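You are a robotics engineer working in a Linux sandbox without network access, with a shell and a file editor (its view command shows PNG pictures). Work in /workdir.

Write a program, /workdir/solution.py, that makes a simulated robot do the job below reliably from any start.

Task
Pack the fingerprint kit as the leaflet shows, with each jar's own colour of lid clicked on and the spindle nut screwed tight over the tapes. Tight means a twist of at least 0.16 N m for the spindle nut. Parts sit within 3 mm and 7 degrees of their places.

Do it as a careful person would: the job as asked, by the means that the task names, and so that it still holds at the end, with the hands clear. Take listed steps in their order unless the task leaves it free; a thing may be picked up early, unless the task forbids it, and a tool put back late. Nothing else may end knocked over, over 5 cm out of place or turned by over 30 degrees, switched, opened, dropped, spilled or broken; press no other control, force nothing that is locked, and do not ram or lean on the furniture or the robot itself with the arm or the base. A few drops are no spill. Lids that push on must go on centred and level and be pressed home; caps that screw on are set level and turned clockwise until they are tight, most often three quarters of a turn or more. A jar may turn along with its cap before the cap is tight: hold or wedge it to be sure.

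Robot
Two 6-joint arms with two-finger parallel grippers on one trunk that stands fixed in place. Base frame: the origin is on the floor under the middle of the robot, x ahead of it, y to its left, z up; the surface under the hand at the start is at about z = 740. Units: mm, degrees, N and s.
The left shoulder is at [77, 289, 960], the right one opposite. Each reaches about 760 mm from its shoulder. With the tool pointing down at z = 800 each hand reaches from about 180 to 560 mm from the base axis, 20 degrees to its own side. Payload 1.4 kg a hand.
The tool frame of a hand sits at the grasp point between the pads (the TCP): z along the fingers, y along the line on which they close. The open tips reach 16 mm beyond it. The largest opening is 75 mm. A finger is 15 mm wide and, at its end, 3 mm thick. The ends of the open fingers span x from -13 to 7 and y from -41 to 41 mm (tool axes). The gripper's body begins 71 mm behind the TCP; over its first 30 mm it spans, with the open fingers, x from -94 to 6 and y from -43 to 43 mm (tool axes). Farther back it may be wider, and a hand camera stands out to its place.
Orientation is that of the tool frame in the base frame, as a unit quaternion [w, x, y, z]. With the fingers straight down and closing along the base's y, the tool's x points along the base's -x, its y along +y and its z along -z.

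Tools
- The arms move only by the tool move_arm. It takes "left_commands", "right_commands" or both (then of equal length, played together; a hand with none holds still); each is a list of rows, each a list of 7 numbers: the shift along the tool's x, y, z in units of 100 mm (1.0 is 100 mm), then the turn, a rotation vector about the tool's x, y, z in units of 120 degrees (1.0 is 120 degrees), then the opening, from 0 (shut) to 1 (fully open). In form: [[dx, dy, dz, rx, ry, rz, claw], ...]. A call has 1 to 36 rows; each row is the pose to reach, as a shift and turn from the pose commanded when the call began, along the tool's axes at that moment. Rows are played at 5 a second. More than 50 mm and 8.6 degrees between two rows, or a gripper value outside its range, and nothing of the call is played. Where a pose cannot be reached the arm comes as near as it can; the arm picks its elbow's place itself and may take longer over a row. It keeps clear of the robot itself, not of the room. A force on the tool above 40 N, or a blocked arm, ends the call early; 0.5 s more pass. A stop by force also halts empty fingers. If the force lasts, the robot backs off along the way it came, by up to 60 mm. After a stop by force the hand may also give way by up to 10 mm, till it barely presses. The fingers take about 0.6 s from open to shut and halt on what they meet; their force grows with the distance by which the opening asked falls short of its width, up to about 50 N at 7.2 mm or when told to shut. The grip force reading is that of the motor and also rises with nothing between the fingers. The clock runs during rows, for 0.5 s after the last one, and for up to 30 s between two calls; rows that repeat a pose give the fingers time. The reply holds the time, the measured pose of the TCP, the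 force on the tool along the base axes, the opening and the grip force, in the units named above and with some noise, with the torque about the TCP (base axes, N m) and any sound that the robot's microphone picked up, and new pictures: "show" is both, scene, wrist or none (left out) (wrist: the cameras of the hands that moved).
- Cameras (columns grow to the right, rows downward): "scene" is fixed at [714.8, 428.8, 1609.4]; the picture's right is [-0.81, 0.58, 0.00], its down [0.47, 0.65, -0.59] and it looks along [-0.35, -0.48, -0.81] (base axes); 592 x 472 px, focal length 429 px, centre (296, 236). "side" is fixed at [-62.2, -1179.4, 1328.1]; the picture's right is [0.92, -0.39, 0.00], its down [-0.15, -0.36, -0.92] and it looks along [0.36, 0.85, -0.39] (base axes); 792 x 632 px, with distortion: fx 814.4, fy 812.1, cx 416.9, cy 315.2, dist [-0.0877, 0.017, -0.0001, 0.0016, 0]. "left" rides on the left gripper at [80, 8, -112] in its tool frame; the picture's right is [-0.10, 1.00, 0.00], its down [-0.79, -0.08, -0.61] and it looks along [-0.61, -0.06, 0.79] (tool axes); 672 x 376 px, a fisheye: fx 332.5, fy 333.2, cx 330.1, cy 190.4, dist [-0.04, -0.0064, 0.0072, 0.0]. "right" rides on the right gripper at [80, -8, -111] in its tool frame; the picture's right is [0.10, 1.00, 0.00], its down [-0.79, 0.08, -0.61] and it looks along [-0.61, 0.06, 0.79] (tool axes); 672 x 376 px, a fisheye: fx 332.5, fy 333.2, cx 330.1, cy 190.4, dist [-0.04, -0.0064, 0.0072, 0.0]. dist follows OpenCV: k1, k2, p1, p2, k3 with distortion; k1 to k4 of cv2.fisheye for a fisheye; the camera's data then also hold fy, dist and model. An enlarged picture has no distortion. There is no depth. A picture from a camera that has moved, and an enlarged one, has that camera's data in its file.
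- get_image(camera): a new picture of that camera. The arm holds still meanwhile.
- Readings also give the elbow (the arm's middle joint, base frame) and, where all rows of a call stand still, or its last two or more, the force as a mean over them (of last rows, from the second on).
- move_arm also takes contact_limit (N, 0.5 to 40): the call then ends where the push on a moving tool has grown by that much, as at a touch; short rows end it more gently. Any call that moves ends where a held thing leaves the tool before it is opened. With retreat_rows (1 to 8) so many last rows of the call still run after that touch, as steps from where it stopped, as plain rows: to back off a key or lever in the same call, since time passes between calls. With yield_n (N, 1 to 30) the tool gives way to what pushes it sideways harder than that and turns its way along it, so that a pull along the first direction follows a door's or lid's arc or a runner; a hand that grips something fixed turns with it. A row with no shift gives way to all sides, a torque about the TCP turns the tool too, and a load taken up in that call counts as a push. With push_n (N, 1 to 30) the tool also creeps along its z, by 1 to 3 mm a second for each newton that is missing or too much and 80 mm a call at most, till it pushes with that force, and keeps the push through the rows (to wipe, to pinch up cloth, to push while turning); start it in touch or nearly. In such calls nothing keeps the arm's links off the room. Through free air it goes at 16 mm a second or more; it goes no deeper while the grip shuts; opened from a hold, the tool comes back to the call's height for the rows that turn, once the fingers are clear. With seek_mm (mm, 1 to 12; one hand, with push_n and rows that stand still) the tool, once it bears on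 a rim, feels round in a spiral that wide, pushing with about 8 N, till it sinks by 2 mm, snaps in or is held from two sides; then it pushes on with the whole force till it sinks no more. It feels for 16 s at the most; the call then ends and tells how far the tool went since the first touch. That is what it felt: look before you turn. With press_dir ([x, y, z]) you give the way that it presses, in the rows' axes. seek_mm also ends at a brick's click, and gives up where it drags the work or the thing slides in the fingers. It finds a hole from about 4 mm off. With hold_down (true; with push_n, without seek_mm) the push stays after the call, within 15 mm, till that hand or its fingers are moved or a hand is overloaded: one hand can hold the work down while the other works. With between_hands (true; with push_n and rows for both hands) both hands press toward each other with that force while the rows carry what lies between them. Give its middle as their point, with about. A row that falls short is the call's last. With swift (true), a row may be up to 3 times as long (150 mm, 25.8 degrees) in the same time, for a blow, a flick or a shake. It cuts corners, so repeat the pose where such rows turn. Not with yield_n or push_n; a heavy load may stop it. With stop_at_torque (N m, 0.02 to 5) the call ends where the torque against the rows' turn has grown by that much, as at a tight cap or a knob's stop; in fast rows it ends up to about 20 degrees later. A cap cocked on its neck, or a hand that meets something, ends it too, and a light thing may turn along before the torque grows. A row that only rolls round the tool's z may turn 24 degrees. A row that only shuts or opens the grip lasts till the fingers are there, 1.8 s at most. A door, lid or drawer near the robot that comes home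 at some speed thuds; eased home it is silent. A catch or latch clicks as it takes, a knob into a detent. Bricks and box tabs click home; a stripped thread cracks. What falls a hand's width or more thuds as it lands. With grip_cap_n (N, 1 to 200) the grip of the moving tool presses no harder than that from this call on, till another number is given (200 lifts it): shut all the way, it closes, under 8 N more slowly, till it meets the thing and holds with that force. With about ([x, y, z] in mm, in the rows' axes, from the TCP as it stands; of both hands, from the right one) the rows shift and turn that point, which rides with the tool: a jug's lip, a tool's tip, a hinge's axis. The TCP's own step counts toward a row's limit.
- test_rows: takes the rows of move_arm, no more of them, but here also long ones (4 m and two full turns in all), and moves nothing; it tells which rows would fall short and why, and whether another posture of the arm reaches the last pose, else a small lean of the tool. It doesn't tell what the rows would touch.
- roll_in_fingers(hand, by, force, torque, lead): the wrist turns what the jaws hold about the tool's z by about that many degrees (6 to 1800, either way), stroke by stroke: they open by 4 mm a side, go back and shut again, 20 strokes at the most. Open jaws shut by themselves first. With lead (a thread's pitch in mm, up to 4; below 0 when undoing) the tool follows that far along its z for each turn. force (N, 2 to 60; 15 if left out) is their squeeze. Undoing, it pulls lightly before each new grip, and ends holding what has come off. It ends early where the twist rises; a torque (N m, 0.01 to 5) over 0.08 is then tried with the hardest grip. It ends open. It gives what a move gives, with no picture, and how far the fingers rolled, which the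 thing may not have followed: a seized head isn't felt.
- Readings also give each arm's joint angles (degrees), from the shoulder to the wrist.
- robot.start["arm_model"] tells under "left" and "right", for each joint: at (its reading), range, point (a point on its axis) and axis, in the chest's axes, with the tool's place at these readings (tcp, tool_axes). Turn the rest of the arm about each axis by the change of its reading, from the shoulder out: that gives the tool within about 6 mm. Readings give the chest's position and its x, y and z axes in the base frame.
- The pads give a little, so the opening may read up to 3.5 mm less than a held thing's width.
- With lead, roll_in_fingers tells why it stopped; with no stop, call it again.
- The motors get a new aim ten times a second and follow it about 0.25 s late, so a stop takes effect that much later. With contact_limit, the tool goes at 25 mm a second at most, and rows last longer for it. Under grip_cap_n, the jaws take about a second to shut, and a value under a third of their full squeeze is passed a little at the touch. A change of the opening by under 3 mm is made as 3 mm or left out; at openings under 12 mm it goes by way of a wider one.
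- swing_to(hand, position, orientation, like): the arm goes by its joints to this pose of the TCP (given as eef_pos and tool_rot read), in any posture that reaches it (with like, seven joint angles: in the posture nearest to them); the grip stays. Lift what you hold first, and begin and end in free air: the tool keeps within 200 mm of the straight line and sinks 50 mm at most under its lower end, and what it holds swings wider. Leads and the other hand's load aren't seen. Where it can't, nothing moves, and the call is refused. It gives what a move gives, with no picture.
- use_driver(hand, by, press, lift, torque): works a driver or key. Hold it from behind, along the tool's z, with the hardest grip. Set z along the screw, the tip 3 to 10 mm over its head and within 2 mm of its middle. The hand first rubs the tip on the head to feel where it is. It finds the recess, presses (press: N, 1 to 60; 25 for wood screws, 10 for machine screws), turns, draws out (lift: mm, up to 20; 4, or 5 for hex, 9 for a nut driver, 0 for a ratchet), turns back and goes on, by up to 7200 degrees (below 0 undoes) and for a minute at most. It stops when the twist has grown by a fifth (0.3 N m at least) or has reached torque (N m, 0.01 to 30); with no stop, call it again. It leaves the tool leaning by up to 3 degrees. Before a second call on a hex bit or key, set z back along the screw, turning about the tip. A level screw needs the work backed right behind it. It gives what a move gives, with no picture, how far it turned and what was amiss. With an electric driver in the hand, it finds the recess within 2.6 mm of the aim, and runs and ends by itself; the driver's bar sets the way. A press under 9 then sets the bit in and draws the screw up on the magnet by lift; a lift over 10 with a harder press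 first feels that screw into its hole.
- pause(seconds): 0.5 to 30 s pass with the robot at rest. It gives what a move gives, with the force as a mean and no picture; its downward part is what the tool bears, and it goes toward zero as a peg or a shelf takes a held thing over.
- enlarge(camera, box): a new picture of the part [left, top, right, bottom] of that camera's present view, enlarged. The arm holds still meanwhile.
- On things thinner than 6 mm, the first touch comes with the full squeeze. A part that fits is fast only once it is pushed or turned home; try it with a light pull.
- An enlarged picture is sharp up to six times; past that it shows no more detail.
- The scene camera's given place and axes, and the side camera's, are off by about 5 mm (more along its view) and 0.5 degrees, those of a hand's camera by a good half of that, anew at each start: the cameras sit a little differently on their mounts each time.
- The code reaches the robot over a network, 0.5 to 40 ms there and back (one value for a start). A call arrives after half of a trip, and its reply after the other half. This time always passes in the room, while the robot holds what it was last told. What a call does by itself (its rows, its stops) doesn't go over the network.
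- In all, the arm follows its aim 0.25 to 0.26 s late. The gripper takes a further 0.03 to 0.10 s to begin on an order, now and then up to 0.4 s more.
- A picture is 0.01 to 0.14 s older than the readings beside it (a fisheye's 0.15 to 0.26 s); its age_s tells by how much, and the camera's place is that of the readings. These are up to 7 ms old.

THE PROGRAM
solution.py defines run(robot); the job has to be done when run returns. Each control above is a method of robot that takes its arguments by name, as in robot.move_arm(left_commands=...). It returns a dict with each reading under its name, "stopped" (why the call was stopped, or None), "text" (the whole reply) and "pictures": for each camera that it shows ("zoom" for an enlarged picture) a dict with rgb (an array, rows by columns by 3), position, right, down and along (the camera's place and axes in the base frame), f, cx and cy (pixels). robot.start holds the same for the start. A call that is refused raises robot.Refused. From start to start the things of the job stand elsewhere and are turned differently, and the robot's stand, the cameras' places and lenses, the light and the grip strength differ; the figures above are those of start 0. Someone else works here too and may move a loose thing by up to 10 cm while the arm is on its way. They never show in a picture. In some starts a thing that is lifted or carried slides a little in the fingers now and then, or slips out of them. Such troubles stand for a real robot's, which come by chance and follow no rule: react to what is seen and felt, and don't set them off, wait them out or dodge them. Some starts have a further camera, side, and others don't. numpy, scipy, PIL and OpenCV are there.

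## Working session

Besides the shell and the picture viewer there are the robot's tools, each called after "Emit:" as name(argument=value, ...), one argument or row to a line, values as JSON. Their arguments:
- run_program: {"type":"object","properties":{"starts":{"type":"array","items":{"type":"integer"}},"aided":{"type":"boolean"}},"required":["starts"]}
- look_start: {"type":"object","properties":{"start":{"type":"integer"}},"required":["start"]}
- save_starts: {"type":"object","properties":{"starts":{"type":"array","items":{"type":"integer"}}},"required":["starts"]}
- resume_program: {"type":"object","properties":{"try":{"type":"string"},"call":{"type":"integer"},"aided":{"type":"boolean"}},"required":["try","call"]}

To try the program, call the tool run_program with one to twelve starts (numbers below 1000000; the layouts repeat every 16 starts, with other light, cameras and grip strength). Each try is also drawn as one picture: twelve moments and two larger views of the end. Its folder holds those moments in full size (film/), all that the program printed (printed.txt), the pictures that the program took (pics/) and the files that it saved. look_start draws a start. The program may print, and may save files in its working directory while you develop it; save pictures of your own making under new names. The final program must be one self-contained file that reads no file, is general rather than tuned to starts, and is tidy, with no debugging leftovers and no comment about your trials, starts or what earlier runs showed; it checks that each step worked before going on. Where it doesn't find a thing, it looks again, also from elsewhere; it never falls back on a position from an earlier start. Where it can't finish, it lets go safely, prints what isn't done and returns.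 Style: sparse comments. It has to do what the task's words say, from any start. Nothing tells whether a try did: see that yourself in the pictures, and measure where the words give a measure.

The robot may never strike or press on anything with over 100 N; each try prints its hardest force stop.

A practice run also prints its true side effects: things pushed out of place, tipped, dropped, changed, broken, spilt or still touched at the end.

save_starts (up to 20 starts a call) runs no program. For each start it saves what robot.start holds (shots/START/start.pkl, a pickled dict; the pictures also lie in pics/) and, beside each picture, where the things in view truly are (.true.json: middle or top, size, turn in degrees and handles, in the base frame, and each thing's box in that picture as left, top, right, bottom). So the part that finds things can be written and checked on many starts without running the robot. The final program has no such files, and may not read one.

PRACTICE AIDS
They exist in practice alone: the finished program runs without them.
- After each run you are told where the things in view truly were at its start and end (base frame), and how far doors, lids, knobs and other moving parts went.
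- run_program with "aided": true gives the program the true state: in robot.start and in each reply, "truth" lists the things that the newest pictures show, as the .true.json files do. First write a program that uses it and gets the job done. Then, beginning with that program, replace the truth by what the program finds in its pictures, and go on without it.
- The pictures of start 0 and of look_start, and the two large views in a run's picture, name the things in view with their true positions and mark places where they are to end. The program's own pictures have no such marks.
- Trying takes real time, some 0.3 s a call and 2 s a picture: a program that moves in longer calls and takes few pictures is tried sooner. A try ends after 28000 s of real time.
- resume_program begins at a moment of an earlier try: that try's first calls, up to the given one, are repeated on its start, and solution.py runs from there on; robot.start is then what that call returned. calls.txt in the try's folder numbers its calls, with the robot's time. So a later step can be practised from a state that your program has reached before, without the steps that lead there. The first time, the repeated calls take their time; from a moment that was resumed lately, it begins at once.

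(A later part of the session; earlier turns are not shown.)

```bash
cd /workdir && cat src/d_arm.py
```

```text
from c2_detect import *
#MAIN


# ---------------------------------------------------------------- the arms

FRICTION = np.array([0.04, 0.3, 0.15, 0.55, 0.4, 0.45])
STIFFNESS = np.array([5.2, 6.1, 4.5, 0.38, 0.18, 0.16])
BACKLASH = np.array([0.137, 0.055, 0.015, 0.08, 0.04, 0.04])
SAG = np.array([0, 0.035, 0.045, 0.3, 0.6, 0])
WANDER = np.array([0.05, 0.06, 0.06, 0.09, 0.09, 0.09])
FOOTING = np.array([0, 0, -3, 0, -1.0, 0])
PARKED = np.array([-35, -35, 115, 70, 90, 0], float)
OPEN = 75.0
PAD = np.array([-0.5, 0, 11])
BODY = Solids([(pose(), FURNITURE.solids[1:])])
FINGER = np.array([  # spheres: x, z, radius
    (5, 14.5, 1.5), (-0.5, 14.5, 1.5), (-6, 10, 2), (5, 8, 2), (-12, 4, 2.3), (4.5, 1, 2.5), (-4, 2, 2.5), (-19, -3, 2.8),
    (4, -7, 3.2), (-8, -8, 3), (-25, -11, 3.5), (3.5, -15, 4), (-10, -17, 4), (-33, -21, 5), (2, -24, 5.5), (-15, -27, 6),
    (-42, -31, 7), (0, -35, 8), (-20, -38, 8.5), (-55, -42, 8), (-3, -48, 11), (-25, -52, 11), (-48, -52, 10), (-68, -49, 9),
    (-86, -51, 9)])
HAND = np.vstack([grid(range(-84, 0, 20), (-33, -11, 11, 33), [-70], [11]), grid([-44], [0], (-100, -130, -160), [30]),
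                  (-85, 0, -95, 18), grid(range(0, 70, 15), [0], [-120], [9]),
                  moved(pose((85, 0, -115)) @ spin(Y, -37), grid(*[(-5.5, 5.5)] * 3, [9]))])
LIMBS = {1: grid([0], [0], range(135, 270, 65), [42]), 2: np.c_[between((0, 0, 30), (245, 0, 60), 5), np.full(5, 36)],
         3: np.array([(0, 0, 0, 38), (50, 0, -74, 38), (78, 0, -74, 34)])}


def reachable(q):
    if not np.isfinite(q).all():
        raise Failure('a pose is out of reach')
    return q


def strides(side, path):
    """How many rows each step of a path takes at full pace."""
    poses = forward(side, path)
    steps = to_twist(inverse(poses[:-1]) @ poses[1:])
    return np.maximum(norm(steps[:, :3], axis=1) / 44, norm(steps[:, 3:], axis=1) / 7.2)


def limb_spheres(side, q):
    frames = links(side, q)
    return np.concatenate([moved(frames[i], spheres) for i, spheres in LIMBS.items()], -2)


def hand_spheres(side, opening):
    x, z, radius = FINGER.T
    hand = HAND + np.outer(HAND[:, 0] >= 0, [0, 8 * side, 0, 0])
    return np.vstack([np.c_[x, sign * (opening / 2 + radius), z, radius] for sign in (1, -1)] + [hand])


class Arm:
    """Moves one arm, and learns how its true pose differs from what its motors read."""

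    def __init__(self, robot, belief, name):
        self.robot, self.belief, self.name, self.side = robot, belief, name, SIDES[name]
        self.errors = belief.add(np.r_[0.8, 0.7, 0.7, 3.5, 3, 3, 0.02 + BACKLASH / 4, 0.03 + SAG / 4])
        self.wander = belief.add(WANDER)
        self.base = belief.add([13, 7, 4, 0.3, 0.5, 0.5])
        self.mount = belief.add([3, 3, 3, 0.3, 0.3, 0.3])
        self.leads = np.array([-FRICTION, FRICTION])
        self.play, self.q, self.opening, self.load, self.heard = np.zeros(6), None, OPEN, None, ''
        self.snags = []  # tool poses near which something went wrong
        self.read(robot.start)
        self.command = forward(self.side, self.q)
        self.picture = Picture(robot.start['pictures'][name])
        self.eye = inverse(self.command) @ self.picture.nominal

    def read(self, reply, path=()):
        get = lambda key: np.array(reply[f'{self.name}_{key}'])
        q = get('joint angles')[[0, 1, 3, 4, 5, 6]]
        T, turn = forward(self.side, q), Rotation.from_quat(np.roll(get('tool_rot'), -1))
        miss = np.r_[get('eef_pos') - T[:3, 3], (turn * Rotation.from_matrix(T[:3, :3].T)).as_rotvec(degrees=True)]
        rates = jacobian(self.side, q) * np.repeat([np.pi / 180, 1], 3)[:, None]
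        q = q + np.linalg.solve(rates.T @ rates + np.eye(6), rates.T @ miss)
        if self.q is not None:
            steps = np.diff(np.vstack([self.q, *path, q]), axis=0)
            for step in steps:
                self.play = self.play_after(step)
            self.belief.fade(self.wander, np.exp(-abs(steps).sum(0) / 10 - abs(steps).sum() / 100), WANDER)
        self.q, self.width = q, float(get('gripper_width'))
        self.force, self.torque = get('force'), get('ft_torque')
        self.heard += str(reply.get('heard') or '')
        self.clock = reply['clock']  #DBG

    def play_after(self, step):
        return np.clip(self.play + step / 0.15, -1, 1)

    def offsets(self, x, q):
        """True joint angles less their readings: zero errors, play, sag, and a foot shift that fades at full stretch."""
        *frames, tool = links(self.side, q)
        reach = np.hypot(*np.moveaxis(np.array(frames + [tool])[..., :2, 3] - shoulder(self.side)[:2], -1, 0))
        hand = (reach[4] + reach[6]) / 2
        weight = np.stack([0 * hand, 11 * reach[2] + 9 * reach[3] + 13 * hand - 33 * reach[1],
                           9 * (reach[3] - reach[2]) + 13 * (hand - reach[2]), 12 * (hand - reach[3]),
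                           700 * np.cos(np.radians(q[..., 4])), 0 * hand], -1) / 1000
        zero, play, sag = np.split(x[..., self.errors], 3, -1)
        nudge = pose(shoulder(self.side)) @ from_twist(0.01 * (FOOTING + x[..., self.base])) @ pose(-shoulder(self.side))
        shift = 100 * (backward(self.side, nudge @ tool) - q)
        shift *= 8.6 / np.maximum(abs(shift).max(-1, keepdims=True), 8.6)
        return zero + (play - BACKLASH) * self.play_after(q - self.q) + (sag + SAG) * weight + shift + x[..., self.wander]

    def locate(self, x, q=None):
        q = self.q if q is None else q
        return forward(self.side, q + self.offsets(x, q))

    def camera(self, x, picture):
        return self.locate(x) @ self.eye @ from_twist(x[..., self.mount])

    @property
    def pose(self):
        return self.locate(self.belief.mean)

    def solids(self, whole=True):
        """What hides things from a camera; the hand's own sees only the fingers."""
        groups = [(self.pose, finger_shape(self.width).solids)]
        if whole:
            limbs = limb_spheres(self.side, backward(self.side, self.pose))
            spheres = np.vstack([limbs, moved(self.pose, hand_spheres(self.side, 0)[-17:])])
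            groups.append((pose(), np.c_[spheres[:, [0, 1, 2, 3, 3, 3]], np.ones(len(spheres))]))
        return groups

    def solve(self, T):
        """The readings at which the tool truly has these poses."""
        q = true = backward(self.side, T)
        for _ in range(7):
            q = true - self.offsets(self.belief.mean, q)
        return q

    def leeway(self, q):
        """Room to the joint limits and to the robot's body; the robot enforces both on its readings."""
        spheres = moved(forward(self.side, q), hand_spheres(self.side, 90))
        spheres[..., -8:, 3] += 13  # the camera
        return np.minimum(slack(q), (BODY.distance(spheres[..., :3], 60) - spheres[..., 3]).min(-1) - 4)

    def send(self, path, opening=None, hold=0, **options):
        """Plays one row for each set of joint angles; returns why the arm stopped short, if it did."""
        self.opening = self.opening if opening is None else float(np.clip(opening, 0, OPEN))
        path = reachable(np.vstack([self.aim, path] + [path[-1]] * hold))
        counts = (strides(self.side, path) / 1.11).astype(int) + 2
        path = np.vstack([np.linspace(a, b, count)[1:] for a, b, count in zip(path, path[1:], counts)])
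        for part in np.array_split(path, (len(path) + 35) // 36):
            poses = forward(self.side, part)
            steps = to_twist(inverse(self.command) @ poses) / np.repeat([100, 120], 3)
            rows = np.c_[steps, np.full(len(part), self.opening / OPEN)]
            reply = self.robot.move_arm(**{f'{self.name}_commands': rows.tolist()}, **options)
            extra = {k: v for k, v in reply.items() if v and not k.startswith(('left', 'right', 'chest', 'clock', 'pictures', 'text', 'truth'))}; lines = [l for l in reply['text'].split('\n') if not l.startswith(('left_', 'right_', 'chest', 'clock')) and 'joints allow' not in l]  #DBG
            if extra or lines: log('    REPLY', extra, lines)  #DBG
            if reply['stopped'] or 'out of reach' in reply['text']:
                self.read(reply)
                self.command = forward(self.side, self.q)
                return reply['stopped'] or 'out of reach'
            self.read(reply, part[:-hold - 3])
            self.command = poses[-1]
        return ''

    @property
    def aim(self):
        return backward(self.side, self.command)

    def sync(self):
        """Gives the last command anew, since a stop of either arm shifts the commands of both."""
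        position, turn = self.command[:3, 3], np.roll(Rotation.from_matrix(self.command[:3, :3]).as_quat(), 1)
        with suppress(self.robot.Refused):
            self.read(self.robot.swing_to(hand=self.name, position=position.tolist(), orientation=turn.tolist(),
                                          like=np.insert(self.aim, 2, 0).tolist()))
            return  #DBG
        log('    SYNC REFUSED')  #DBG

    def follow(self, *legs, speeds=(1.0,), **options):
        """Runs through legs of joint angles, easing in and out, and leading each joint by its friction at the end."""
        rows = self.aim[None]
        for leg, speed in zip(legs, speeds):
            path = reachable(np.vstack([rows[-1], leg]))
            path = np.vstack([np.linspace(a, b, 8, endpoint=False) for a, b in zip(path, path[1:])] + [path[-1]])
            clock = np.r_[0, np.cumsum(strides(self.side, path) / speed + 1e-6)]
            moments = easing(int(clock[-1]) + 3) * clock[-1]
            rows = np.vstack([rows, np.array([np.interp(moments, clock, joint) for joint in path.T]).T])
        rows[-1] += self.lead(rows[-1] - rows[-3])
        return self.send(rows[1:], **options)

    def slide(self, T, point=np.zeros(3), step=12, hold=2, **options):
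        """A straight move that brings a point of the tool to its place; wrist joints that are nearly right stay put."""
        start, goal = self.pose, reachable(self.solve(T))
        still = abs(goal - self.q) < [0, 0, 0, 0, 0.6, 0.6]
        near = self.locate(self.belief.mean, np.where(still, self.q, goal))
        way = to_twist(inverse(start) @ pose(locus(T, point) - locus(near, point)) @ near)
        count = int(max(norm(way[:3]), 5 * norm(way[3:])) / step) + 3
        path = self.solve(start @ from_twist(np.outer(easing(count), way)))
        self.goal = np.where(still, self.q, path[-1])
        return self.send(path + np.where(still, self.aim - path[-1], self.lead(path[-1] - self.q)), hold=hold, **options)

    def lead(self, change):
        share = np.clip(change / 0.06, -1, 1)
        return self.leads.mean(0) + share * (self.leads[1] - self.leads[0]) / 2

    def lower(self, T, point=np.zeros(3), tolerance=np.inf):
        """Comes down to a pose in free air, anew if it lands too far aside, and learns how far the joints trail."""
        for attempt in range(5):
            if attempt:
                self.slide(raised(T, 8), point, hold=0)
                self.sync()
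            start = self.q
            stopped = self.slide(T, point)
            miss = locus(self.pose, point) - locus(T, point)
            if stopped or miss[2] > 8:
                log('    BLOCKED', miss)  #DBG
                raise Failure('the arm was stopped on its way down')
            for j in np.flatnonzero((abs(self.goal - start) > 0.4) & (miss[2] < 1.8)):
                self.leads[int(self.goal[j] > start[j]), j] += 0.25 * np.clip(self.goal[j] - self.q[j], -0.6, 0.6)
            log('    lower', miss, 'dq', self.goal - start, 'err', self.goal - self.q)  #DBG
            if norm(miss * [1, 1, 0.4]) < tolerance + 0.2 * attempt:
                return
        if norm(miss) > 4:
            raise Failure('the hand does not get to its place')

    def bear(self, force=np.zeros(3), torque=np.zeros(3), point=np.zeros(3), rows=1, **options):
        """Aims each joint beyond its reading by as much as gives this force and torque at a point of the tool."""
        rates = jacobian(self.side, backward(self.side, self.pose))
        effort = rates.T @ np.r_[force / 1000, torque + np.cross(self.pose[:3, :3] @ point, force) / 1000]
        return self.send(np.linspace(self.aim, self.q + effort / STIFFNESS, rows + 1)[1:], **options)

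    def rise(self, height):
        """Goes straight up, as far as the arm reaches."""
        poses = raised(self.pose, np.arange(height, 0, -5))
        usable = self.leeway(self.solve(poses)) > min(0, self.leeway(self.q)) - 1
        if usable.any():
            self.slide(poses[usable.argmax()])

    def creep(self, rows, force, **options):
        """Goes down by up to 3 mm a row, or till it bears on something. Rows that stand still don't scatter the aim."""
        self.send(self.aim[None], hold=rows - 1, push_n=force, press_dir=(-self.command[2, :3]).tolist(), **options)
        self.command = forward(self.side, self.q)

    def twist(self, poses, torque):
        """Turns through the poses; returns whether the torque ended that early."""
        path = self.solve(poses)
        return 'torque' in self.send(path + self.lead(path[-1] - path[-2]), hold=1, stop_at_torque=torque)

    def squeeze(self, force):
        self.send(self.aim[None], 0, hold=2, grip_cap_n=force)

    def open(self, opening):
        self.send(self.aim[None], opening, hold=2)
```

```bash
cd /workdir && cat src/e_world.py
```

```text
from d_arm import *
#MAIN


# ---------------------------------------------------------------- the kit

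Grip = namedtuple('Grip', 'width tips heading')  # height of the fingertips over the foot; heading None: any
# foot: its height at the start; entry: the way into its seat; rests: its middle's height and its turn once fallen over
Kind = namedtuple('Kind', 'shape patch foot entry squeeze grips rests', defaults=[()])
DEPTH = 22
SEATED = [0.6, 0.6, 0.4, 0.7, 0.7, 1.0]
JARS = Kind(JAR, ((20.5, 20.5), 0, 44), 0, DEPTH, 35, [Grip(42, 25, None)])
LIDS = Kind(LID, ((22.4, 22.4), 0, 15), 0, 10, 50, [Grip(44.8, 2.5, None)])
CARDS = Kind(CARD, ((8, 28), 14, 66, False), 8, DEPTH, 18, [Grip(56, 44, 0), Grip(16, 42, 90)], [(8, 90 * Y), (28, 90 * X)])
INKS = CARDS._replace(shape=INK)
TAPES = Kind(TAPE, ((27, 27), 0, 24), 0, 50, 25, [Grip(54, 5, None)])
NUTS = Kind(NUT, ((18, 18), 0, 18), 0, 12, 50, [Grip(36, 4, None), Grip(36, 9, None)])
TORCHES = Kind(TORCH, ((12.5, 12.5), 0, 84), 0, DEPTH, 35, [Grip(28.8, 64, None)], [(13.4, 88 * Y)])
LOUPES = Kind(LOUPE, ((19, 19), 0, 40), 0, DEPTH, 30, [Grip(35, 29, None)], [(19, 90 * Y)])
BRUSHES = Kind(BRUSH, ((6, 6), 20, 82), 6, DEPTH, 22, [Grip(24, 112, None)], [(9.2, 87.3 * Y)])
WANDS = Kind(WAND, ((8, 8), 82, 102), 6, DEPTH, 35, [Grip(15.8, 80, None)], [(7.2, 88.7 * Y)])
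KIT = [  # in the leaflet's order: name, kind, colour, place of the foot on the caddy, what it rests on
    ('black jar', JARS, BLACK, (-125, -40, -DEPTH), None),
    ('white jar', JARS, WHITE, (-60, -40, -DEPTH), None),
    ('red jar', JARS, RED, (5, -40, -DEPTH), None),
    ('black lid', LIDS, BLACK, (-125, -40, 36 - DEPTH), 'black jar'),
    ('white lid', LIDS, WHITE, (-60, -40, 36 - DEPTH), 'white jar'),
    ('red lid', LIDS, RED, (5, -40, 36 - DEPTH), 'red jar'),
    ('white cards', CARDS, WHITE, (66, -40, -DEPTH), None),
    ('black cards', CARDS, BLACK, (104, -40, -DEPTH), None),
    ('ink box', INKS, BLUE, (142, -40, -DEPTH), None),
    ('lower tape', TAPES, YELLOW, (125, 40, 0), None),
    ('upper tape', TAPES._replace(entry=26), YELLOW, (125, 40, 24), 'lower tape'),
    ('spindle nut', NUTS, BLACK, (125, 40, 50), 'upper tape'),
    ('torch', TORCHES, PURPLE, (-5, 42, -DEPTH), None),
    ('loupe', LOUPES, BRASS, (53, 42, -DEPTH), None),
    ('outer brush', BRUSHES, ORANGE, (-140, 42, -DEPTH), None),
    ('inner brush', BRUSHES, ORANGE, (-98, 42, -DEPTH), None),
    ('wand', WANDS, BLACK, (-56, 42, -DEPTH), None)]


class Thing:
    def __init__(self, belief, name, shape, patch=None):
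        self.belief, self.name, self.shape, self.patch = belief, name, shape, patch
        self.block = belief.add(np.ones(6))
        self.base = self.pivot = self.parent = None

    def put(self, T, sigma, parent=None):
        """The uncertainty is about the thing's foot in the parent's axes or, in a hand, about the pads in upright axes."""
        local = T if parent is None else inverse(parent.pose) @ T
        up = local[:3, 2]
        self.pivot = pose(PAD, np.c_[np.cross(Y, up), Y, up]) if isinstance(parent, Arm) else pose(local[:3, 3])
        self.base, self.parent = inverse(self.pivot) @ local, parent
        self.belief.fade(self.block, 0, sigma)

    def local(self, x):
        return self.pivot @ from_twist(x[..., self.block]) @ self.base

    def locate(self, x):
        return self.local(x) if self.parent is None else self.parent.locate(x) @ self.local(x)

    @property
    def pose(self):
        return self.locate(self.belief.mean)

    @property
    def known(self):
        return self.base is not None


class Part(Thing):
    def __init__(self, belief, name, kind, colour, seat, support):
        super().__init__(belief, name, kind.shape, Patch(colour, *kind.patch))
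        self.kind, self.seat, self.support = kind, pose(seat), support
        self.is_round, self.is_slim, self.done = kind.grips[0].heading is None, kind in (BRUSHES, WANDS), False
        self.middle = kind.shape.solids[:, [2, 5]].sum(1).max() / 2 * Z
        self.rests = [pose(height * Z, rotation(turn)) @ pose(-self.middle) for height, turn in kind.rests]
        self.origin, self.last, self.denied = None, None, []
        self.proven = False  # whether a hand's camera has shown it in its seat since it was last reached for

    @property
    def lies(self):
        return lean_of(self.pose) > 45

    def lose(self):
        self.last, self.base = self.pose[:3, 3], None

    def deny(self, reason):
        self.lose()
        self.denied.append(self.last)
        raise Failure(reason)

    def stand(self, T, spread):
        lean = 1.0 if self.kind.foot else 0.05
        self.put(T, [spread, spread, 0.1 + lean / 3, lean, lean, 0.01 if self.is_round and lean_of(T) < 45 else spread])


class FixedCamera:
    def __init__(self, belief, name, picture):
        self.name, self.picture = name, picture
        self.block = belief.add([7, 7, 7, 0.5, 0.5, 0.5])

    def camera(self, x, picture):
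        place = picture.nominal[:3, 3]
        return pose(place) @ from_twist(x[..., self.block]) @ pose(-place) @ picture.nominal


class World:
    """What is known of the things on the table, kept up to date from the cameras."""

    def __init__(self, robot):
        self.robot, self.belief = robot, Belief()
        self.arms = [Arm(robot, self.belief, name) for name in SIDES]
        pictures = robot.start['pictures']
        self.cameras = [FixedCamera(self.belief, name, Picture(pictures[name])) for name in ('scene', 'side') if name in pictures]
        self.caddy = Thing(self.belief, 'caddy', CADDY, Patch(GREEN, (170, 80), TABLE - DECK, 0, False))
        self.leaflet = Thing(self.belief, 'leaflet', LEAFLET, Patch(GREEN, (1, 73), 11, 80, False))
        self.racks = [Thing(self.belief, 'brush rack', BRUSH_RACK), Thing(self.belief, 'card rack', CARD_RACK)]
        self.parts = {row[0]: Part(self.belief, *row) for row in KIT}

    def things(self, *left_out):
        things = [self.caddy, *self.parts.values(), *self.racks, self.leaflet]
        return [thing for thing in things if thing.known and thing not in left_out]

    def seat(self, part):
        return self.caddy.pose @ part.seat

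    def robot_solids(self, source):
        arms = [group for arm in self.arms for group in arm.solids(whole=arm is not source)]
        return [(pose(2 * (X + Z)), FURNITURE.solids[1:])] + arms

    def view(self, source, picture):
        return View(picture, source.camera(self.belief.mean, picture), Solids(self.robot_solids(source)))

    def fit(self, source, picture, thing, blinds):
        relative = lambda x: inverse(source.camera(x, picture)) @ thing.locate(x)
        to_camera = inverse(source.camera(self.belief.mean, picture))
        # The line where a part enters the caddy looks like its foot, so the deck hides a little more than it does.
        groups = blinds + [(raised(other.pose, 2.5 * (other is self.caddy)), other.shape.cores) for other in self.things(thing)]
        fit = Fit(picture, thing.shape, *self.belief.predict(relative), Solids([(to_camera @ T, rows) for T, rows in groups]))
        fit.source = source
        share, count = (0.55, 60) if thing is self.caddy else (0.36 if isinstance(source, Arm) else 0.6, 20)
        agrees = fit.share > share + 0.03 * fit.surprise and fit.surprise < 9
        fit.good, fit.amiss = agrees and fit.count >= count, not agrees and fit.size >= count
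        fit.plain = fit.good and fit.share > 0.5
        log('     ', source.name, thing.name, 'ok' if fit.good else 'NO', 'share', fit.share, 'n', fit.count, 'of', fit.size, 'sur', fit.surprise, to_twist(inverse(fit.guess) @ fit.pose)) if fit.count and not getattr(self, 'quiet', 0) else 0  #DBG
        return fit, relative

    def weigh(self, shots, thing, doubts=()):
        """Fits a thing to pictures and learns from them. A doubt is a way in which it may have shifted, with a cost."""
        belief, options = self.belief, []
        before, blinds = (belief.mean, belief.cov), [self.robot_solids(source) for source, _ in shots]
        for block, cost, shift, sigma in [(thing.block, 0, 0, np.zeros(6)), *doubts]:
            if options and cost + max(option[0] for option in options) >= 24 * sum(fit.size >= 12 for fit in options[0][1]):
                continue
            belief.mean, belief.cov = (value.copy() for value in before)
            belief.mean[block] += shift
            belief.loosen(block, sigma)
            fits = []
            self.quiet = bool(options)  #DBG
            for shot, solids in zip(shots, blinds):
                fit, relative = self.fit(*shot, thing, solids)
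                fit.shifted = bool(options)
                fits.append(fit)
                if fit.good:
                    belief.update(relative, fit.pose, fit.information, fit.pull)
            if not options or any(fit.good for fit in fits):
                merit = sum(map(Fit.merit, fits, options[0][1] if options else fits))
                options.append((merit - cost, fits, (belief.mean, belief.cov)))
        self.quiet = False  #DBG
        _, fits, (belief.mean, belief.cov) = max(options, key=lambda option: option[0])
        if fits[0].shifted: log('    DOUBT', thing.name, '+'.join(f.source.name for f in fits), 'share', np.array([f.share for f in options[0][1]]), np.array([f.share for f in fits]), 'merit', options[0][0], _, to_twist(inverse(options[0][1][0].guess) @ fits[0].pose))  #DBG
        for fit in fits: self.draw(fit.picture, fit)  #DBG
        return fits

    def observe(self, source, picture, things):
        for thing in things:
            self.weigh([(source, picture)], thing)
        if not getattr(self, 'hush', 0): self.save(source, picture)  #DBG

    def draw(self, picture, fit):  #DBG
        if not hasattr(picture, 'drawn'): picture.drawn = cv2.resize((255 * (picture.rgb[:, :, ::-1] / 255) ** 0.7).astype(np.uint8), None, fx=1.5, fy=1.5, interpolation=cv2.INTER_CUBIC)  #DBG
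        if fit.count:  #DBG
            for (u, v), hit in zip(picture.project(apply(fit.pose, fit.rows[:, 0])) * 1.5 + 0.25, fit.hits): cv2.circle(picture.drawn, (int(u * 4), int(v * 4)), 3, ((0, 255, 0) if fit.good else (255, 255, 0)) if hit else (0, 0, 255), -1, cv2.LINE_AA, 2)  #DBG
    def dump(self, *args, name=None):  #DBG
        file = name or 'd%03d.pkl' % self.shots  #DBG
        robots = [self.robot] + [a.robot for a in self.arms]; self.robot = self.arms[0].robot = self.arms[1].robot = None  #DBG
        def state(o): return {k: v for k, v in vars(o).items() if isinstance(v, (np.ndarray, float, bool, int, type(None)))}  #DBG
        things = [self.caddy, *self.parts.values(), *self.racks, self.leaflet]  #DBG
        name = lambda o: o and o.name  #DBG
        pickle.dump(dict(args=args, belief=state(self.belief), world=state(self), arms=[(state(a), name(a.load)) for a in self.arms], things=[(state(t), name(t.parent)) for t in things]), open(file, 'wb'))  #DBG
        self.robot, self.arms[0].robot, self.arms[1].robot = robots  #DBG
    def restore(self, file):  #DBG
        d = pickle.load(open(file, 'rb')); things = [self.caddy, *self.parts.values(), *self.racks, self.leaflet]; by = {o.name: o for o in things + self.arms}  #DBG
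        vars(self.belief).update(d['belief']); vars(self).update({k: v for k, v in d['world'].items() if k != 'robot'})  #DBG
        for a, (st, load) in zip(self.arms, d['arms']): st.pop('robot', 0); vars(a).update(st); a.load = by.get(load)  #DBG
        for t, (st, parent) in zip(things, d['things']): vars(t).update(st); t.parent = by.get(parent)  #DBG
        return d['args']  #DBG
    def save(self, source, picture):  #DBG
        self.shots = getattr(self, 'shots', 0) + 1  #DBG
        log('   shot', self.shots, 't', max(float(a.clock) for a in self.arms))  #DBG
        if hasattr(picture, 'drawn'): cv2.imwrite('s%03d.jpg' % self.shots, picture.drawn, [cv2.IMWRITE_JPEG_QUALITY, 85])  #DBG

    def snap(self, source):
        reply = self.robot.get_image(camera=source.name); self.truth = np.array(reply.get('truth') or [], object); return Picture(reply['pictures'][source.name])  #DBG
        return Picture(self.robot.get_image(camera=source.name)['pictures'][source.name])

    def zoom(self, source, point, size):
        """An enlarged picture, so many mm wide, around a point; None if the camera doesn't show it."""
        place = source.camera(self.belief.mean, source.picture)
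        local = apply(inverse(place), point[None])
        centre = source.picture.project(local)[0]
        if local[0, 2] < 20 or not source.picture.holds(centre):
            return None
        half = np.minimum(max(size * source.picture.focal[0] / norm(local), source.picture.size[0] / 6), source.picture.size) / 2
        centre = np.clip(centre, half, source.picture.size - half)
        box = [int(value) for value in (*(centre - half), *(centre + half))]
        return Picture(self.robot.enlarge(camera=source.name, box=box)['pictures']['zoom'])

    def examine(self, part, doubts, arm=None, thorough=False):
        """Measures a part with a hand's camera and, unless that plainly shows it unmoved, with the fixed ones too.

        Returns the fits of the part and those of the caddy."""
        doubts, shots, decks = [(part.block, *doubt) for doubt in doubts], [], []
        neighbours = [thing for thing in self.things(part, self.caddy, self.leaflet) if norm((thing.pose - part.pose)[:2, 3]) < 130]
        for source in [arm] * bool(arm) + self.cameras:
            picture = self.snap(arm) if source is arm else self.zoom(source, locus(part.pose, 25 * Z), 220)
            if picture:
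                shots.append((source, picture))
                decks += self.weigh(shots[-1:], self.caddy, [(arm.wander, 4, 0, 5 * WANDER)] if source is arm else ())
                self.hush = True  #DBG
                self.observe(source, picture, neighbours)
                self.hush = False  #DBG
            if source is arm and part.parent is arm: self.dump(source.name, part.name, picture.nominal, name='h%03d.pkl' % (self.shots + 1))  #DBG
            if source is arm and not thorough:
                before = self.belief.mean, self.belief.cov
                fits = self.weigh(shots, part, doubts)
                if fits[0].plain and not fits[0].shifted:
                    self.save(*shots[0])  #DBG
                    return fits, decks
                self.belief.mean, self.belief.cov = before
        fits = self.weigh(shots, part, doubts); [self.save(*shot) for shot in shots]; return fits, decks  #DBG
        return self.weigh(shots, part, doubts), decks

    def confirm(self, part, doubts, arm=None):
        """Measures a part anew; false if edges and colour speak against its being there."""
        fits = [fit for fit in self.examine(part, doubts, arm)[0] if fit.size >= 20]
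        if not fits or any(fit.plain for fit in fits):
            return True
        colour = part.patch.match([self.view(fit.source, fit.picture) for fit in fits], part.pose[None])[0]
        log('  colour', colour, 'share', [round(float(fit.share), 2) for fit in fits], [fit.size for fit in fits])  #DBG
        return max(fit.share + 0.1 * fit.good for fit in fits) + max(colour, 0) / 2 > 0.55

    def check_mount(self, arm, picture):
        relative = lambda x: inverse(arm.camera(x, picture)) @ arm.locate(x)
        fit = Fit(picture, finger_shape(arm.width), *self.belief.predict(relative), Solids([]))
        if fit.share > 0.6: pickle.dump(dict(arm=arm.name, q=arm.q, play=arm.play, thing='fingers', pose=fit.pose, info=fit.information, pull=fit.pull, nominal=picture.nominal, t=float(arm.clock)), open('fits.pkl', 'ab'))  #DBG
        if fit.share > 0.6:
            self.belief.update(relative, fit.pose, 0.3 * fit.information, 0.3 * fit.pull)
```

```bash
cd /workdir && cat src/f_survey.py src/g_plan.py
```

```text
from e_world import *
#MAIN


# ---------------------------------------------------------------- the survey

LOOKOUTS = [((250, 330, 965), 0, 0), ((290, 130, 965), -20, 0), ((330, 30, 940), -45, 30), ((370, 90, 935), -110, -15),
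            ((430, 170, 945), 60, 0), ((480, 320, 945), 0, 8), ((420, 450, 945), -75, 0), ((280, 480, 965), 10, 0)]
WHOLE = (WORK_LOW, WORK_HIGH)


def around(point, radius):
    return np.maximum(point[:2] - radius, WORK_LOW), np.minimum(point[:2] + radius, WORK_HIGH)


class Surveyor(World):
    surveys = 0

    def park(self, arm):
        if abs(arm.q - PARKED).max() > 5:
            arm.sync()
            arm.follow([PARKED], hold=1)

    def tour(self, arm):
        arm.sync()
        aside = (0, 20, -20)[self.surveys % 3]
        for position, heading, pitch in LOOKOUTS:
            q = arm.solve(tool_pose(np.multiply(position, [1, arm.side, 1]), heading * arm.side + aside, pitch))
            if np.isfinite(q).all():
                arm.follow([np.clip(q, JOINT_LOW, JOINT_HIGH)], hold=2, opening=OPEN)
                yield self.snap(arm)
        self.park(arm)

    def fixed_shots(self):
        shots = [(camera, self.snap(camera)) for camera in self.cameras]
        shots += [(camera, self.zoom(camera, np.array([450, 280 * side, 760]), 700)) for camera in self.cameras for side in (1, -1)]
        return [(camera, picture) for camera, picture in shots if picture]

    def find_caddy(self, shots):
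        views = [self.view(*shot) for shot in shots]
        guesses = self.caddy.patch.search(views, pose(DECK * Z), range(0, 180, 12), *WHOLE, Solids([]))
        best, before = (0, None), self.caddy.pose if self.caddy.known else None
        for T in [T @ spin(Z, flip) for _, T in guesses for flip in (0, 180)]:
            for source, picture in shots:
                self.caddy.put(T, [14, 14, 0.2, 0.01, 0.01, 5])
                fit, relative = self.fit(source, picture, self.caddy, self.robot_solids(source))
                if fit.good and fit.count * fit.share ** 2 > best[0]:
                    best = fit.count * fit.share ** 2, T, fit, relative
        self.caddy.base = None
        if best[0] > 120:
            _, T, fit, relative = best
            self.caddy.put(T, [100, 100, 0.2, 0.01, 0.01, 30])
            self.belief.update(relative, fit.pose, fit.information, fit.pull)
        elif before is not None:
            self.caddy.put(before, [3, 3, 0.2, 0.01, 0.01, 1])
        log('caddy', best[0], self.caddy.known and self.caddy.pose[:3, 3], before is not None and before[:3, 3])  #DBG
        return best[0] > 120

    def check_caddy(self, shots):
        fits = (self.weigh([shot], self.caddy, [(self.caddy.block, 4, 0, [6, 6, 0, 0, 0, 3])])[0] for shot in shots)
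        return self.caddy.known and any(fit.good and fit.share > 0.75 for fit in fits) or self.find_caddy(shots)

    def survey(self):
        """Looks the table over with all cameras, which also calibrates them, and finds what isn't known yet."""
        for arm in self.arms:
            self.park(arm)
        shots = self.fixed_shots()
        found = self.check_caddy(shots)
        for arm in self.arms:
            found = found or any(self.check_caddy([(arm, picture)]) for picture in self.tour(arm))
            self.park(arm)
        if not found:
            raise Failure('the caddy is not to be seen')
        views = []
        for source, picture in shots:
            self.observe(source, picture, [self.caddy])
            views.append(self.view(source, picture))
        for arm in self.arms:
            for picture in self.tour(arm):
                self.check_mount(arm, picture)
                self.observe(arm, picture, self.things(self.leaflet))
                views.append(self.view(arm, picture))
        self.surveys += 1
        self.find_all(views, shots)
        for source, picture in shots:
            self.observe(source, picture, self.things())

    def taken(self, *left_out):
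        groups = [(thing.pose, thing.shape.solids) for thing in self.things(*left_out)]
        if self.leaflet.known:
            groups.append((self.leaflet.pose, Shape().solid((150, 101, 100), (165, 225, 200)).solids))
        return Solids(groups)

    def find_all(self, views, shots):
        if not self.leaflet.known:
            rest = pose((TABLE + 3) * Z) @ spin(Y, 30)
            _, T = self.leaflet.patch.search(views, rest, range(-30, 31, 10), (500, -400), (900, 250), self.taken())[0]
            log('leaflet', _, T[:3, 3], yaw_of(T))  #DBG
            self.leaflet.put(T, [6, 6, 1, 0.3, 1, 5])
            for source, picture in shots:
                self.observe(source, picture, [self.leaflet])
            log('leaflet', self.leaflet.pose[:3, 3], yaw_of(self.leaflet.pose))  #DBG
        for view in views:
            view.cover(Solids([(self.leaflet.pose, LEAFLET.solids[:1] + [0, 0, 0, 3, 8, 5, 0])]))
        spots = grid(range(220, 700, 30), range(-450, 451, 30), [TABLE])
        names, weights = np.moveaxis([view.colours(spots[:, None] + 45 * circle(8)) for view in views], 1, 0)
        self.tabletop = spots[((weights * (names <= GLARE)).sum(0) > 0.5 * weights.sum(0)).all(1)]
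        self.find_seated(views)
        loose = [part for part in self.parts.values() if not part.done]
        gone = [part for part in loose if not part.known or part.patch.match(views, part.pose[None])[0] < 0.15]
        log('gone', [part.name for part in gone])  #DBG
        for part in loose:
            doubles = not part.kind.foot and any(part.patch.colour == other.patch.colour for other in gone)
            if part.known and (part in gone or doubles):
                part.lose()
        self.find(views, {part: around(part.last, 140) for part in loose if not part.known and part.last is not None}, 0.3)
        self.find(views, {part: WHOLE for part in loose if not part.known and part.kind not in (WANDS, CARDS)})
        for rack, kinds in zip(self.racks, ((BRUSHES, WANDS), (CARDS, INKS))):
            self.find_row(views, rack, [part for part in loose if part.kind in kinds], gone)
        for part in gone:
            if part.rests and part.last is not None:
                self.find_fallen(views, part)

    def find_seated(self, views):
        """A part that was lost sight of at its seat may be in it after all. Colour is no proof, nor does it tell lid from jar."""
        for part in self.parts.values():
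            if not part.known and part.origin is not None and part.kind is not LIDS:
                seat = raised(self.seat(part), 11 * (part.kind is NUTS))
                if norm(part.last[:2] - seat[:2, 3]) < 15 and part.patch.match(views, seat[None])[0] > 0.22:
                    log('found seated', part.name)  #DBG
                    part.put(seat, SEATED, self.caddy)
                    part.done = part.proven or part.kind is NUTS

    def find_fallen(self, views, part):
        """A part that isn't where it was may have fallen over. Colour gives likely places, and edges tell how it lies."""
        upright, taken = part.pose if part.known else None, self.taken(part)
        options = [(0.65, None) if upright is None else (self.trace(views, part, upright)[0] + 0.08, None)]
        for rest in [pose(), *part.rests]:
            for level in (TABLE, TABLE + 20, DECK):
                for _, T in part.patch.search(views, raised(rest, level), range(0, 180, 15), *around(part.last, 250), taken)[:2]:
                    centre = locus(T, part.patch.centre)
                    turned = pose(centre) @ spin(Z, np.arange(0, 360, 30)) @ pose(-centre) @ T
                    colours = part.patch.match(views, turned)
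                    if level == TABLE or taken.distance(np.array([*centre[:2], level - 2])) < 0:
                        options += [self.trace(views, part, T) for T in turned[colours > max(0.22, 0.7 * colours.max())]]
        score, T = max(options, key=lambda option: option[0])
        log('fallen', part.name, options[0][0], score, *([] if T is None else [locus(T, part.middle), T[2, :3], T[:2, 2]]))  #DBG
        self.options = options  #DBG
        if T is not None and not part.is_round:
            flipped = T @ pose(2 * part.middle) @ spin(X, 180)
            log('lettering', [sum(view.lettering(T) for view in views) for T in (T, flipped)])  #DBG
            T = max(T, flipped, key=lambda T: sum(view.lettering(T) for view in views))
        part.base = None
        if T is not None or upright is not None:
            part.stand(upright if T is None else T, 3)

    def trace(self, views, part, T):
        """Shifts and turns a pose on the level to fit the nearest views; returns how well it then fits, and the pose."""
        middle, shares = locus(T, part.middle), []
        nearest = sorted(views, key=lambda view: view.colours(middle[None])[1][0] * view.picture.focal[0] / norm(view.eye - middle))
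        self.quiet = True  #DBG
        for view, spread in zip(nearest[-3:] + nearest[-7:], [7] * 3 + [2] * 7):
            part.stand(T, spread)
            fit, _ = self.fit(view, view.picture, part, [])
            shares += [fit.score / max(fit.length, 1) + 0.4] * (spread == 2 and fit.size >= 20)
            if fit.share > 0.5:
                seen = inverse(view.to_camera) @ fit.pose
                T = spin(Z, yaw_of(seen @ inverse(T))) @ T
                T = pose((locus(seen, part.middle) - locus(T, part.middle)) * [1, 1, 0]) @ T
        self.quiet = False  #DBG
        denials = sum(norm(T[:3, 3] - spot) < 12 for spot in part.denied)
        return np.mean(shares or 0) + part.patch.match(views, T[None])[0] / 2 - 0.1 * denials, T

    def find_row(self, views, rack, members, gone):
        """Seeks the faint members of a rack beside the plain ones; the row shows how the rack and its cards are turned."""
        feet = [part.pose[:3, 3] for part in members if part.known]
        self.find(views, {part: around(np.mean(feet, 0), 130) if feet else WHOLE for part in members if not part.known})
        row = [part for part in members if part.known and part.origin is None]
        if len(row) == 3 and any(part in gone for part in row):
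            feet = np.array([part.pose[:2, 3] for part in row])
            along = np.linalg.svd(feet - feet.mean(0))[2][0]
            rack.put(pose([*feet.mean(0), TABLE]) @ spin(Z, np.degrees(np.arctan2(*along[::-1]))), [3, 3, 0.1, 0.05, 0.05, 3])
        for part in row:
            if part in gone and rack.known:
                part.stand(pose(part.pose[:3, 3], rack.pose[:3, :3]), 3)

    def find(self, views, regions, least=0.22):
        """Seeks each part in its region. Things of one colour match each other's places too, so these are shared out jointly."""
        parts, matches = list(regions), []
        for i, part in enumerate(parts):
            yaws, taken = [0] if part.is_round else range(0, 180, 20), self.taken(*self.racks if part.kind.foot else ())
            for score, T in part.patch.search(views, pose((TABLE + part.kind.foot) * Z), yaws, *regions[part], taken):
                score -= 0.1 * sum(norm(T[:2, 3] - spot[:2]) < 15 for spot in part.denied)
                if score > least and all(norm(T[:2, 3] - other.pose[:2, 3]) > 30 for other in self.parts.values() if other.known):
                    matches.append((score, i, T))
        spots, table, poses = [], np.zeros((len(parts), len(matches))), {}
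        for score, i, T in sorted(matches, key=lambda match: -match[0]):
            j = next((j for j, spot in enumerate(spots) if norm(T[:2, 3] - spot) < 30), len(spots))
            spots += [T[:2, 3]] * (j == len(spots))
            table[i, j], poses[i, j] = max((table[i, j], poses.get((i, j))), (score ** 2, T), key=lambda entry: entry[0])
        for i, j in zip(*linear_sum_assignment(table, maximize=True)):
            if table[i, j]:
                parts[i].stand(poses[i, j], 3)
                log('found', parts[i].name, table[i, j] ** 0.5, poses[i, j][:2, 3], yaw_of(poses[i, j]), 'next', np.sort(np.delete(table[i], j))[-2:] ** 0.5)  #DBG
from f_survey import *
#MAIN


# ---------------------------------------------------------------- planning

PITCHES = np.r_[-30:30:5, 30:61:1.25]
STEEP = np.r_[PITCHES, 62.5:71:2.5, 80:101:10, -100:-79:10]
SPARE = 12
Plan = namedtuple('Plan', 'cost arm grip grasp site')


def grasps(part, grip):
    """Tool poses in a part's frame, by pitch and heading."""
    headings = np.arange(0, 360, 12.0) if grip.heading is None else grip.heading + np.array([0.0, 180])
    turns = tool_pose(np.zeros(3), headings, (STEEP if part.lies else PITCHES)[:, None]) @ pose(-PAD)
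    tips = moved(turns, np.insert(FINGER[:2], 1, 0, axis=1))
    return raised(turns, grip.tips - (tips[..., 2] - tips[..., 3]).min(-1))


def hover_height(part, grip):
    return 2 * part.middle[2] - grip.tips + 30


def heading_of(T):
    return np.degrees(np.arctan2(-T[0, 1], T[1, 1]))


def arc(side, start, end):
    """Tool poses that swing about the shoulder and keep what is held upright."""
    ends, leans = [], []
    for T in (start, end):
        x, y, _ = T[:3, 3] - shoulder(side)
        swing = np.degrees(np.arctan2(y, x))
        ends.append([swing, np.hypot(x, y), T[2, 3], swing + wrap(heading_of(T) - swing)])
        leans.append(spin(Z, -heading_of(T)) @ pose(turn=T[:3, :3]))
    share = np.linspace(0, 1, 16)
    swing, radius, height, heading = np.linspace(*ends, len(share)).T
    position = shoulder(side) * [1, 1, 0] + np.c_[radius * np.cos(np.radians(swing)), radius * np.sin(np.radians(swing)), height]
    return pose(position) @ spin(Z, heading) @ leans[0] @ from_twist(np.outer(share, to_twist(inverse(leans[0]) @ leans[1])))


class Planner(Surveyor):
    venture = None  # the arm that travelled last, and its goal

    def obstacles(self, arm, *left_out):
        other = next(other for other in self.arms if other is not arm)
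        hand = moved(forward(other.side, PARKED), hand_spheres(other.side, OPEN))
        low, high = hand[:, :3].min(0) - 20, hand[:, :3].max(0) + 20
        groups = [(pose(), FURNITURE.solids), (pose(), Shape().solid((low + high) / 2, (high - low) / 2).solids)]
        return groups + [(thing.pose, thing.shape.solids) for thing in self.things(*left_out)]

    def gaps(self, arm, poses, spheres, obstacles):
        """How far the spheres that ride on the tool, and those of the limbs, are from the obstacles."""
        spheres = np.concatenate([moved(poses, spheres), limb_spheres(arm.side, backward(arm.side, poses))], -2)
        return obstacles.distance(spheres[..., :3], 80) - spheres[..., 3], norm(spheres[..., :3] - poses[..., None, :3, 3], axis=-1)

    def rate(self, arm, poses, opening, lift, groups, margin=0):
        """The cost of lowering the hand to each of these poses; infinite where it can't be done."""
        flat = poses.reshape(-1, 4, 4)
        q, above, cost = arm.solve(flat), arm.solve(raised(flat, lift)), np.full(len(flat), np.inf)
        leeway = np.minimum(arm.leeway(q) - 0.5, arm.leeway(above))
        usable, heights = leeway > 0, np.r_[np.linspace(0, lift, 4), lift + 25, lift + 50]
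        q, elbow, stack = q[usable], np.minimum(q, above)[usable, 2], raised(flat[usable][:, None], heights)
        if usable.any():
            gaps, far = self.gaps(arm, stack, hand_spheres(arm.side, opening), Solids(groups))
            room = (gaps / (1.5 + 0.05 * far)).min(1)
            strain = (np.maximum(60 - elbow, 0) / 14) ** 2 + (np.maximum(11 - slack(q), 0) / 3) ** 2 + ((q[:, 4] - 90) / 25) ** 2
            strain += (q[:, 5] / 120) ** 2 + (lean_of(flat[usable] @ DOWN) / 30) ** 2 + 10 * np.maximum(margin - leeway[usable], 0)
            for T in arm.snags:
                strain += 8 * np.exp(-((to_twist(inverse(T) @ flat[usable]) / np.repeat([120, 25], 3)) ** 2).sum(1))
            want = np.maximum(2.5 - room, 0)
            cost[usable] = np.where(room.min(1) > -0.15, strain + 3 * want.max(1) ** 2 + 10 * want.mean(1), np.inf)
        return cost.reshape(poses.shape[:-2])

    def rate_grasps(self, part, T, lift, second_grip=4):
        """For each arm and grip, the costs of taking or leaving the part at this pose, by pitch and heading."""
        costs = {}
        for arm in self.arms:
            for grip in part.kind.grips:
                poses = grasps(part, grip)
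                palm = moved(poses, HAND)
                fits = (Solids([(pose(), part.shape.solids)]).distance(palm[..., :3]) - palm[..., 3]).min(-1) > 3
                in_view = arm.picture.holds(arm.picture.project(apply(inverse(poses @ arm.eye), -10 * Z[None])[..., 0, :]))
                height = max(lift, hover_height(part, grip))
                cost = self.rate(arm, T @ poses, grip.width + SPARE, height, self.obstacles(arm, part), margin=2.5)
                costs[arm, grip] = np.where(fits, cost + second_grip * part.kind.grips.index(grip) + 3 * ~in_view, np.inf)
        return costs

    def plan(self, part):
        """The best way to take a part to its seat, or else to a free site from which it can be taken there."""
        def join(first, second, extra, site):
            totals = {key: first[key] + second[key].min(1, keepdims=True) + extra for key in first}
            arm, grip = key = min(totals, key=lambda key: totals[key].min())
            return Plan(totals[key].min(), arm, grip, grasps(part, grip).reshape(-1, 4, 4)[totals[key].argmin()], site)

        source = self.rate_grasps(part, part.pose, 0)
        goals = [(self.rate_grasps(part, self.seat(part), part.kind.entry + 25, 20 if part.kind is NUTS else 6), 0, None)]
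        best = join(source, *goals[0])
        log('direct', best.cost)  #DBG
        for sites in self.stages(part):
            if best.cost > 20:
                relays = [(self.rate_grasps(part, site, 0), site) for site in sites]
                goals += [(relay, min(join(relay, *goal).cost for goal in goals) + 8, site) for relay, site in relays]
                best = min((join(source, *goal) for goal in goals), key=lambda plan: plan.cost)
        if not np.isfinite(best.cost):
            raise Failure('no grip reaches it')
        log('plan', part.name, best.cost, best.arm.name, best.grip, 'pitch', np.degrees(np.arcsin(-best.grasp[2, 0])), 'heading', heading_of(part.pose @ best.grasp), 'site', None if best.site is None else best.site[:2, 3], 'q', best.arm.solve(part.pose @ best.grasp))  #DBG
        return best

    def stages(self, part):
        """Where a part may be set down on its way: upright and, before that, lying as it does but turned."""
        sites = self.free_sites(part)
        if not part.is_slim:
            yield sites
        if part.lies:
            rest = max(part.rests, key=lambda T: abs(T[2, :3] @ part.pose[2, :3]))
            yield (sites[:4, None] @ spin(Z, np.arange(0, 360, 30)) @ rest).reshape(-1, 4, 4)

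    def plan_strokes(self, nut):
        """The grasp from which the hand turns the nut farthest with ease, and that angle."""
        options = []
        for (arm, grip), costs in self.rate_grasps(nut, nut.pose, 0).items():
            for count in range(1, 17):
                costs = np.maximum(costs, np.roll(costs, 1, axis=1))
                grasp = grasps(nut, grip).reshape(-1, 4, 4)[costs.argmin()]
                options.append((Plan(costs.min() + 200 / count, arm, grip, grasp, None), 12.0 * count))
        plan, sweep = min(options, key=lambda option: option[0].cost)
        log('strokes', plan.cost, plan.arm.name, 'pitch', np.degrees(np.arcsin(-plan.grasp[2, 0])), 'heading', heading_of(nut.pose @ plan.grasp), sweep)  #DBG
        if not np.isfinite(plan.cost):
            raise Failure('no grip can turn it')
        return plan, sweep

    def free_sites(self, part):
        solids = Solids([(pose(), FURNITURE.solids[1:])] + [(thing.pose, thing.shape.solids) for thing in self.things(part)])
        room = solids.distance(self.tabletop + 20 * Z, 100)
        reach = np.max([norm(self.tabletop[:, :2] - shoulder(side)[:2], axis=1) for side in (1, -1)], 0)
        merit, sites = np.where(room > max(50, part.middle[2] + 6), room - np.maximum(reach, 450) / 3, -np.inf), []
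        while len(sites) < 8 and np.isfinite(merit).any():
            sites.append(self.tabletop[merit.argmax()])
            merit[norm(self.tabletop - sites[-1], axis=1) < 70] = -np.inf
        return pose(np.reshape(sites, (-1, 3)))

    def travel(self, arm, goal, opening=None):
        """Takes the tool up, across and down to a pose, clear of everything."""
        arm.sync()
        start, load, self.venture = arm.pose, arm.load, (arm, goal)
        spheres = hand_spheres(arm.side, max(arm.width, opening or 0))
        if load:
            spheres = np.vstack([spheres, moved(load.local(self.belief.mean), load.shape.spheres)])
        obstacles, options = Solids(self.obstacles(arm, load)), []
        lowest, tilts = min(start[2, 3], goal[2, 3]), [0] if load and load.kind is JARS else [0, 20]
        cramped = lambda T: T[0, 3] < 230 and T[2, 3] < 880
        detours = [0, 100] if cramped(start) or cramped(goal) else [0]
        for detour, tilt, height, radius in grid(detours, tilts, np.arange(lowest, 1120, 25), (800, 540, 440, 360, 280)):
            tops = []
            for T in (start, goal):
                out = (T[:3, 3] - shoulder(arm.side)) * [1, 1, 0]
                shift = max(height - T[2, 3], 0) * Z - unit(out) * max(norm(out) - radius, 0) + detour * cramped(T) * X
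                tops.append(pose(shift) @ T @ spin(-Y, tilt))
            legs = [arc(arm.side, a, b) for a, b in zip([start, *tops], [*tops, goal])]
            paths = [arm.solve(leg[1:]) for leg in legs]
            leeway = arm.leeway(np.vstack(paths)).min() - min(0, arm.leeway(arm.q)) + 1
            if leeway > 0:
                gaps = self.gaps(arm, np.array(legs), spheres, obstacles)[0]
                wanted = np.minimum(20, np.array([gaps[0, 0], np.full(gaps.shape[-1], 99), gaps[2, -1]])[:, None] - 2)
                least = np.minimum(wanted, 0.3 * wanted) - 1
                room = min(((gaps - least) / (wanted - least)).min(), leeway)
                speeds = np.clip(gaps.min((1, 2)) / 30, 0.45, 0.8 if load else 1)
                steps = [(path, speed) for path, speed, leg in zip(paths, speeds, legs) if norm(leg[0] - leg[-1]) > 0.01]
                options += [(min(room, 1) - height / 1500, steps)] * int(room >= 0)
                if room >= 0: options[-1] += (detour, tilt, height, radius, room, speeds)  #DBG
                if room >= 1:
                    break
        if not options:
            self.dump(arm.name, goal, opening)  #DBG
            raise Failure('the way there is blocked')
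        paths, speeds = zip(*max(options, key=lambda option: option[0])[1])
        log('  travel', arm.name, goal[:3, 3], 'via', *max(options, key=lambda option: option[0])[2:])  #DBG
        if arm.follow(*paths, speeds=speeds, opening=opening, hold=2):
            raise Failure('the arm was stopped on its way')

    def park(self, arm):
        if self.leaflet.known and arm.pose[2, 3] < 925:
            self.travel(arm, arm.locate(self.belief.mean, PARKED))
        super().park(arm)
```

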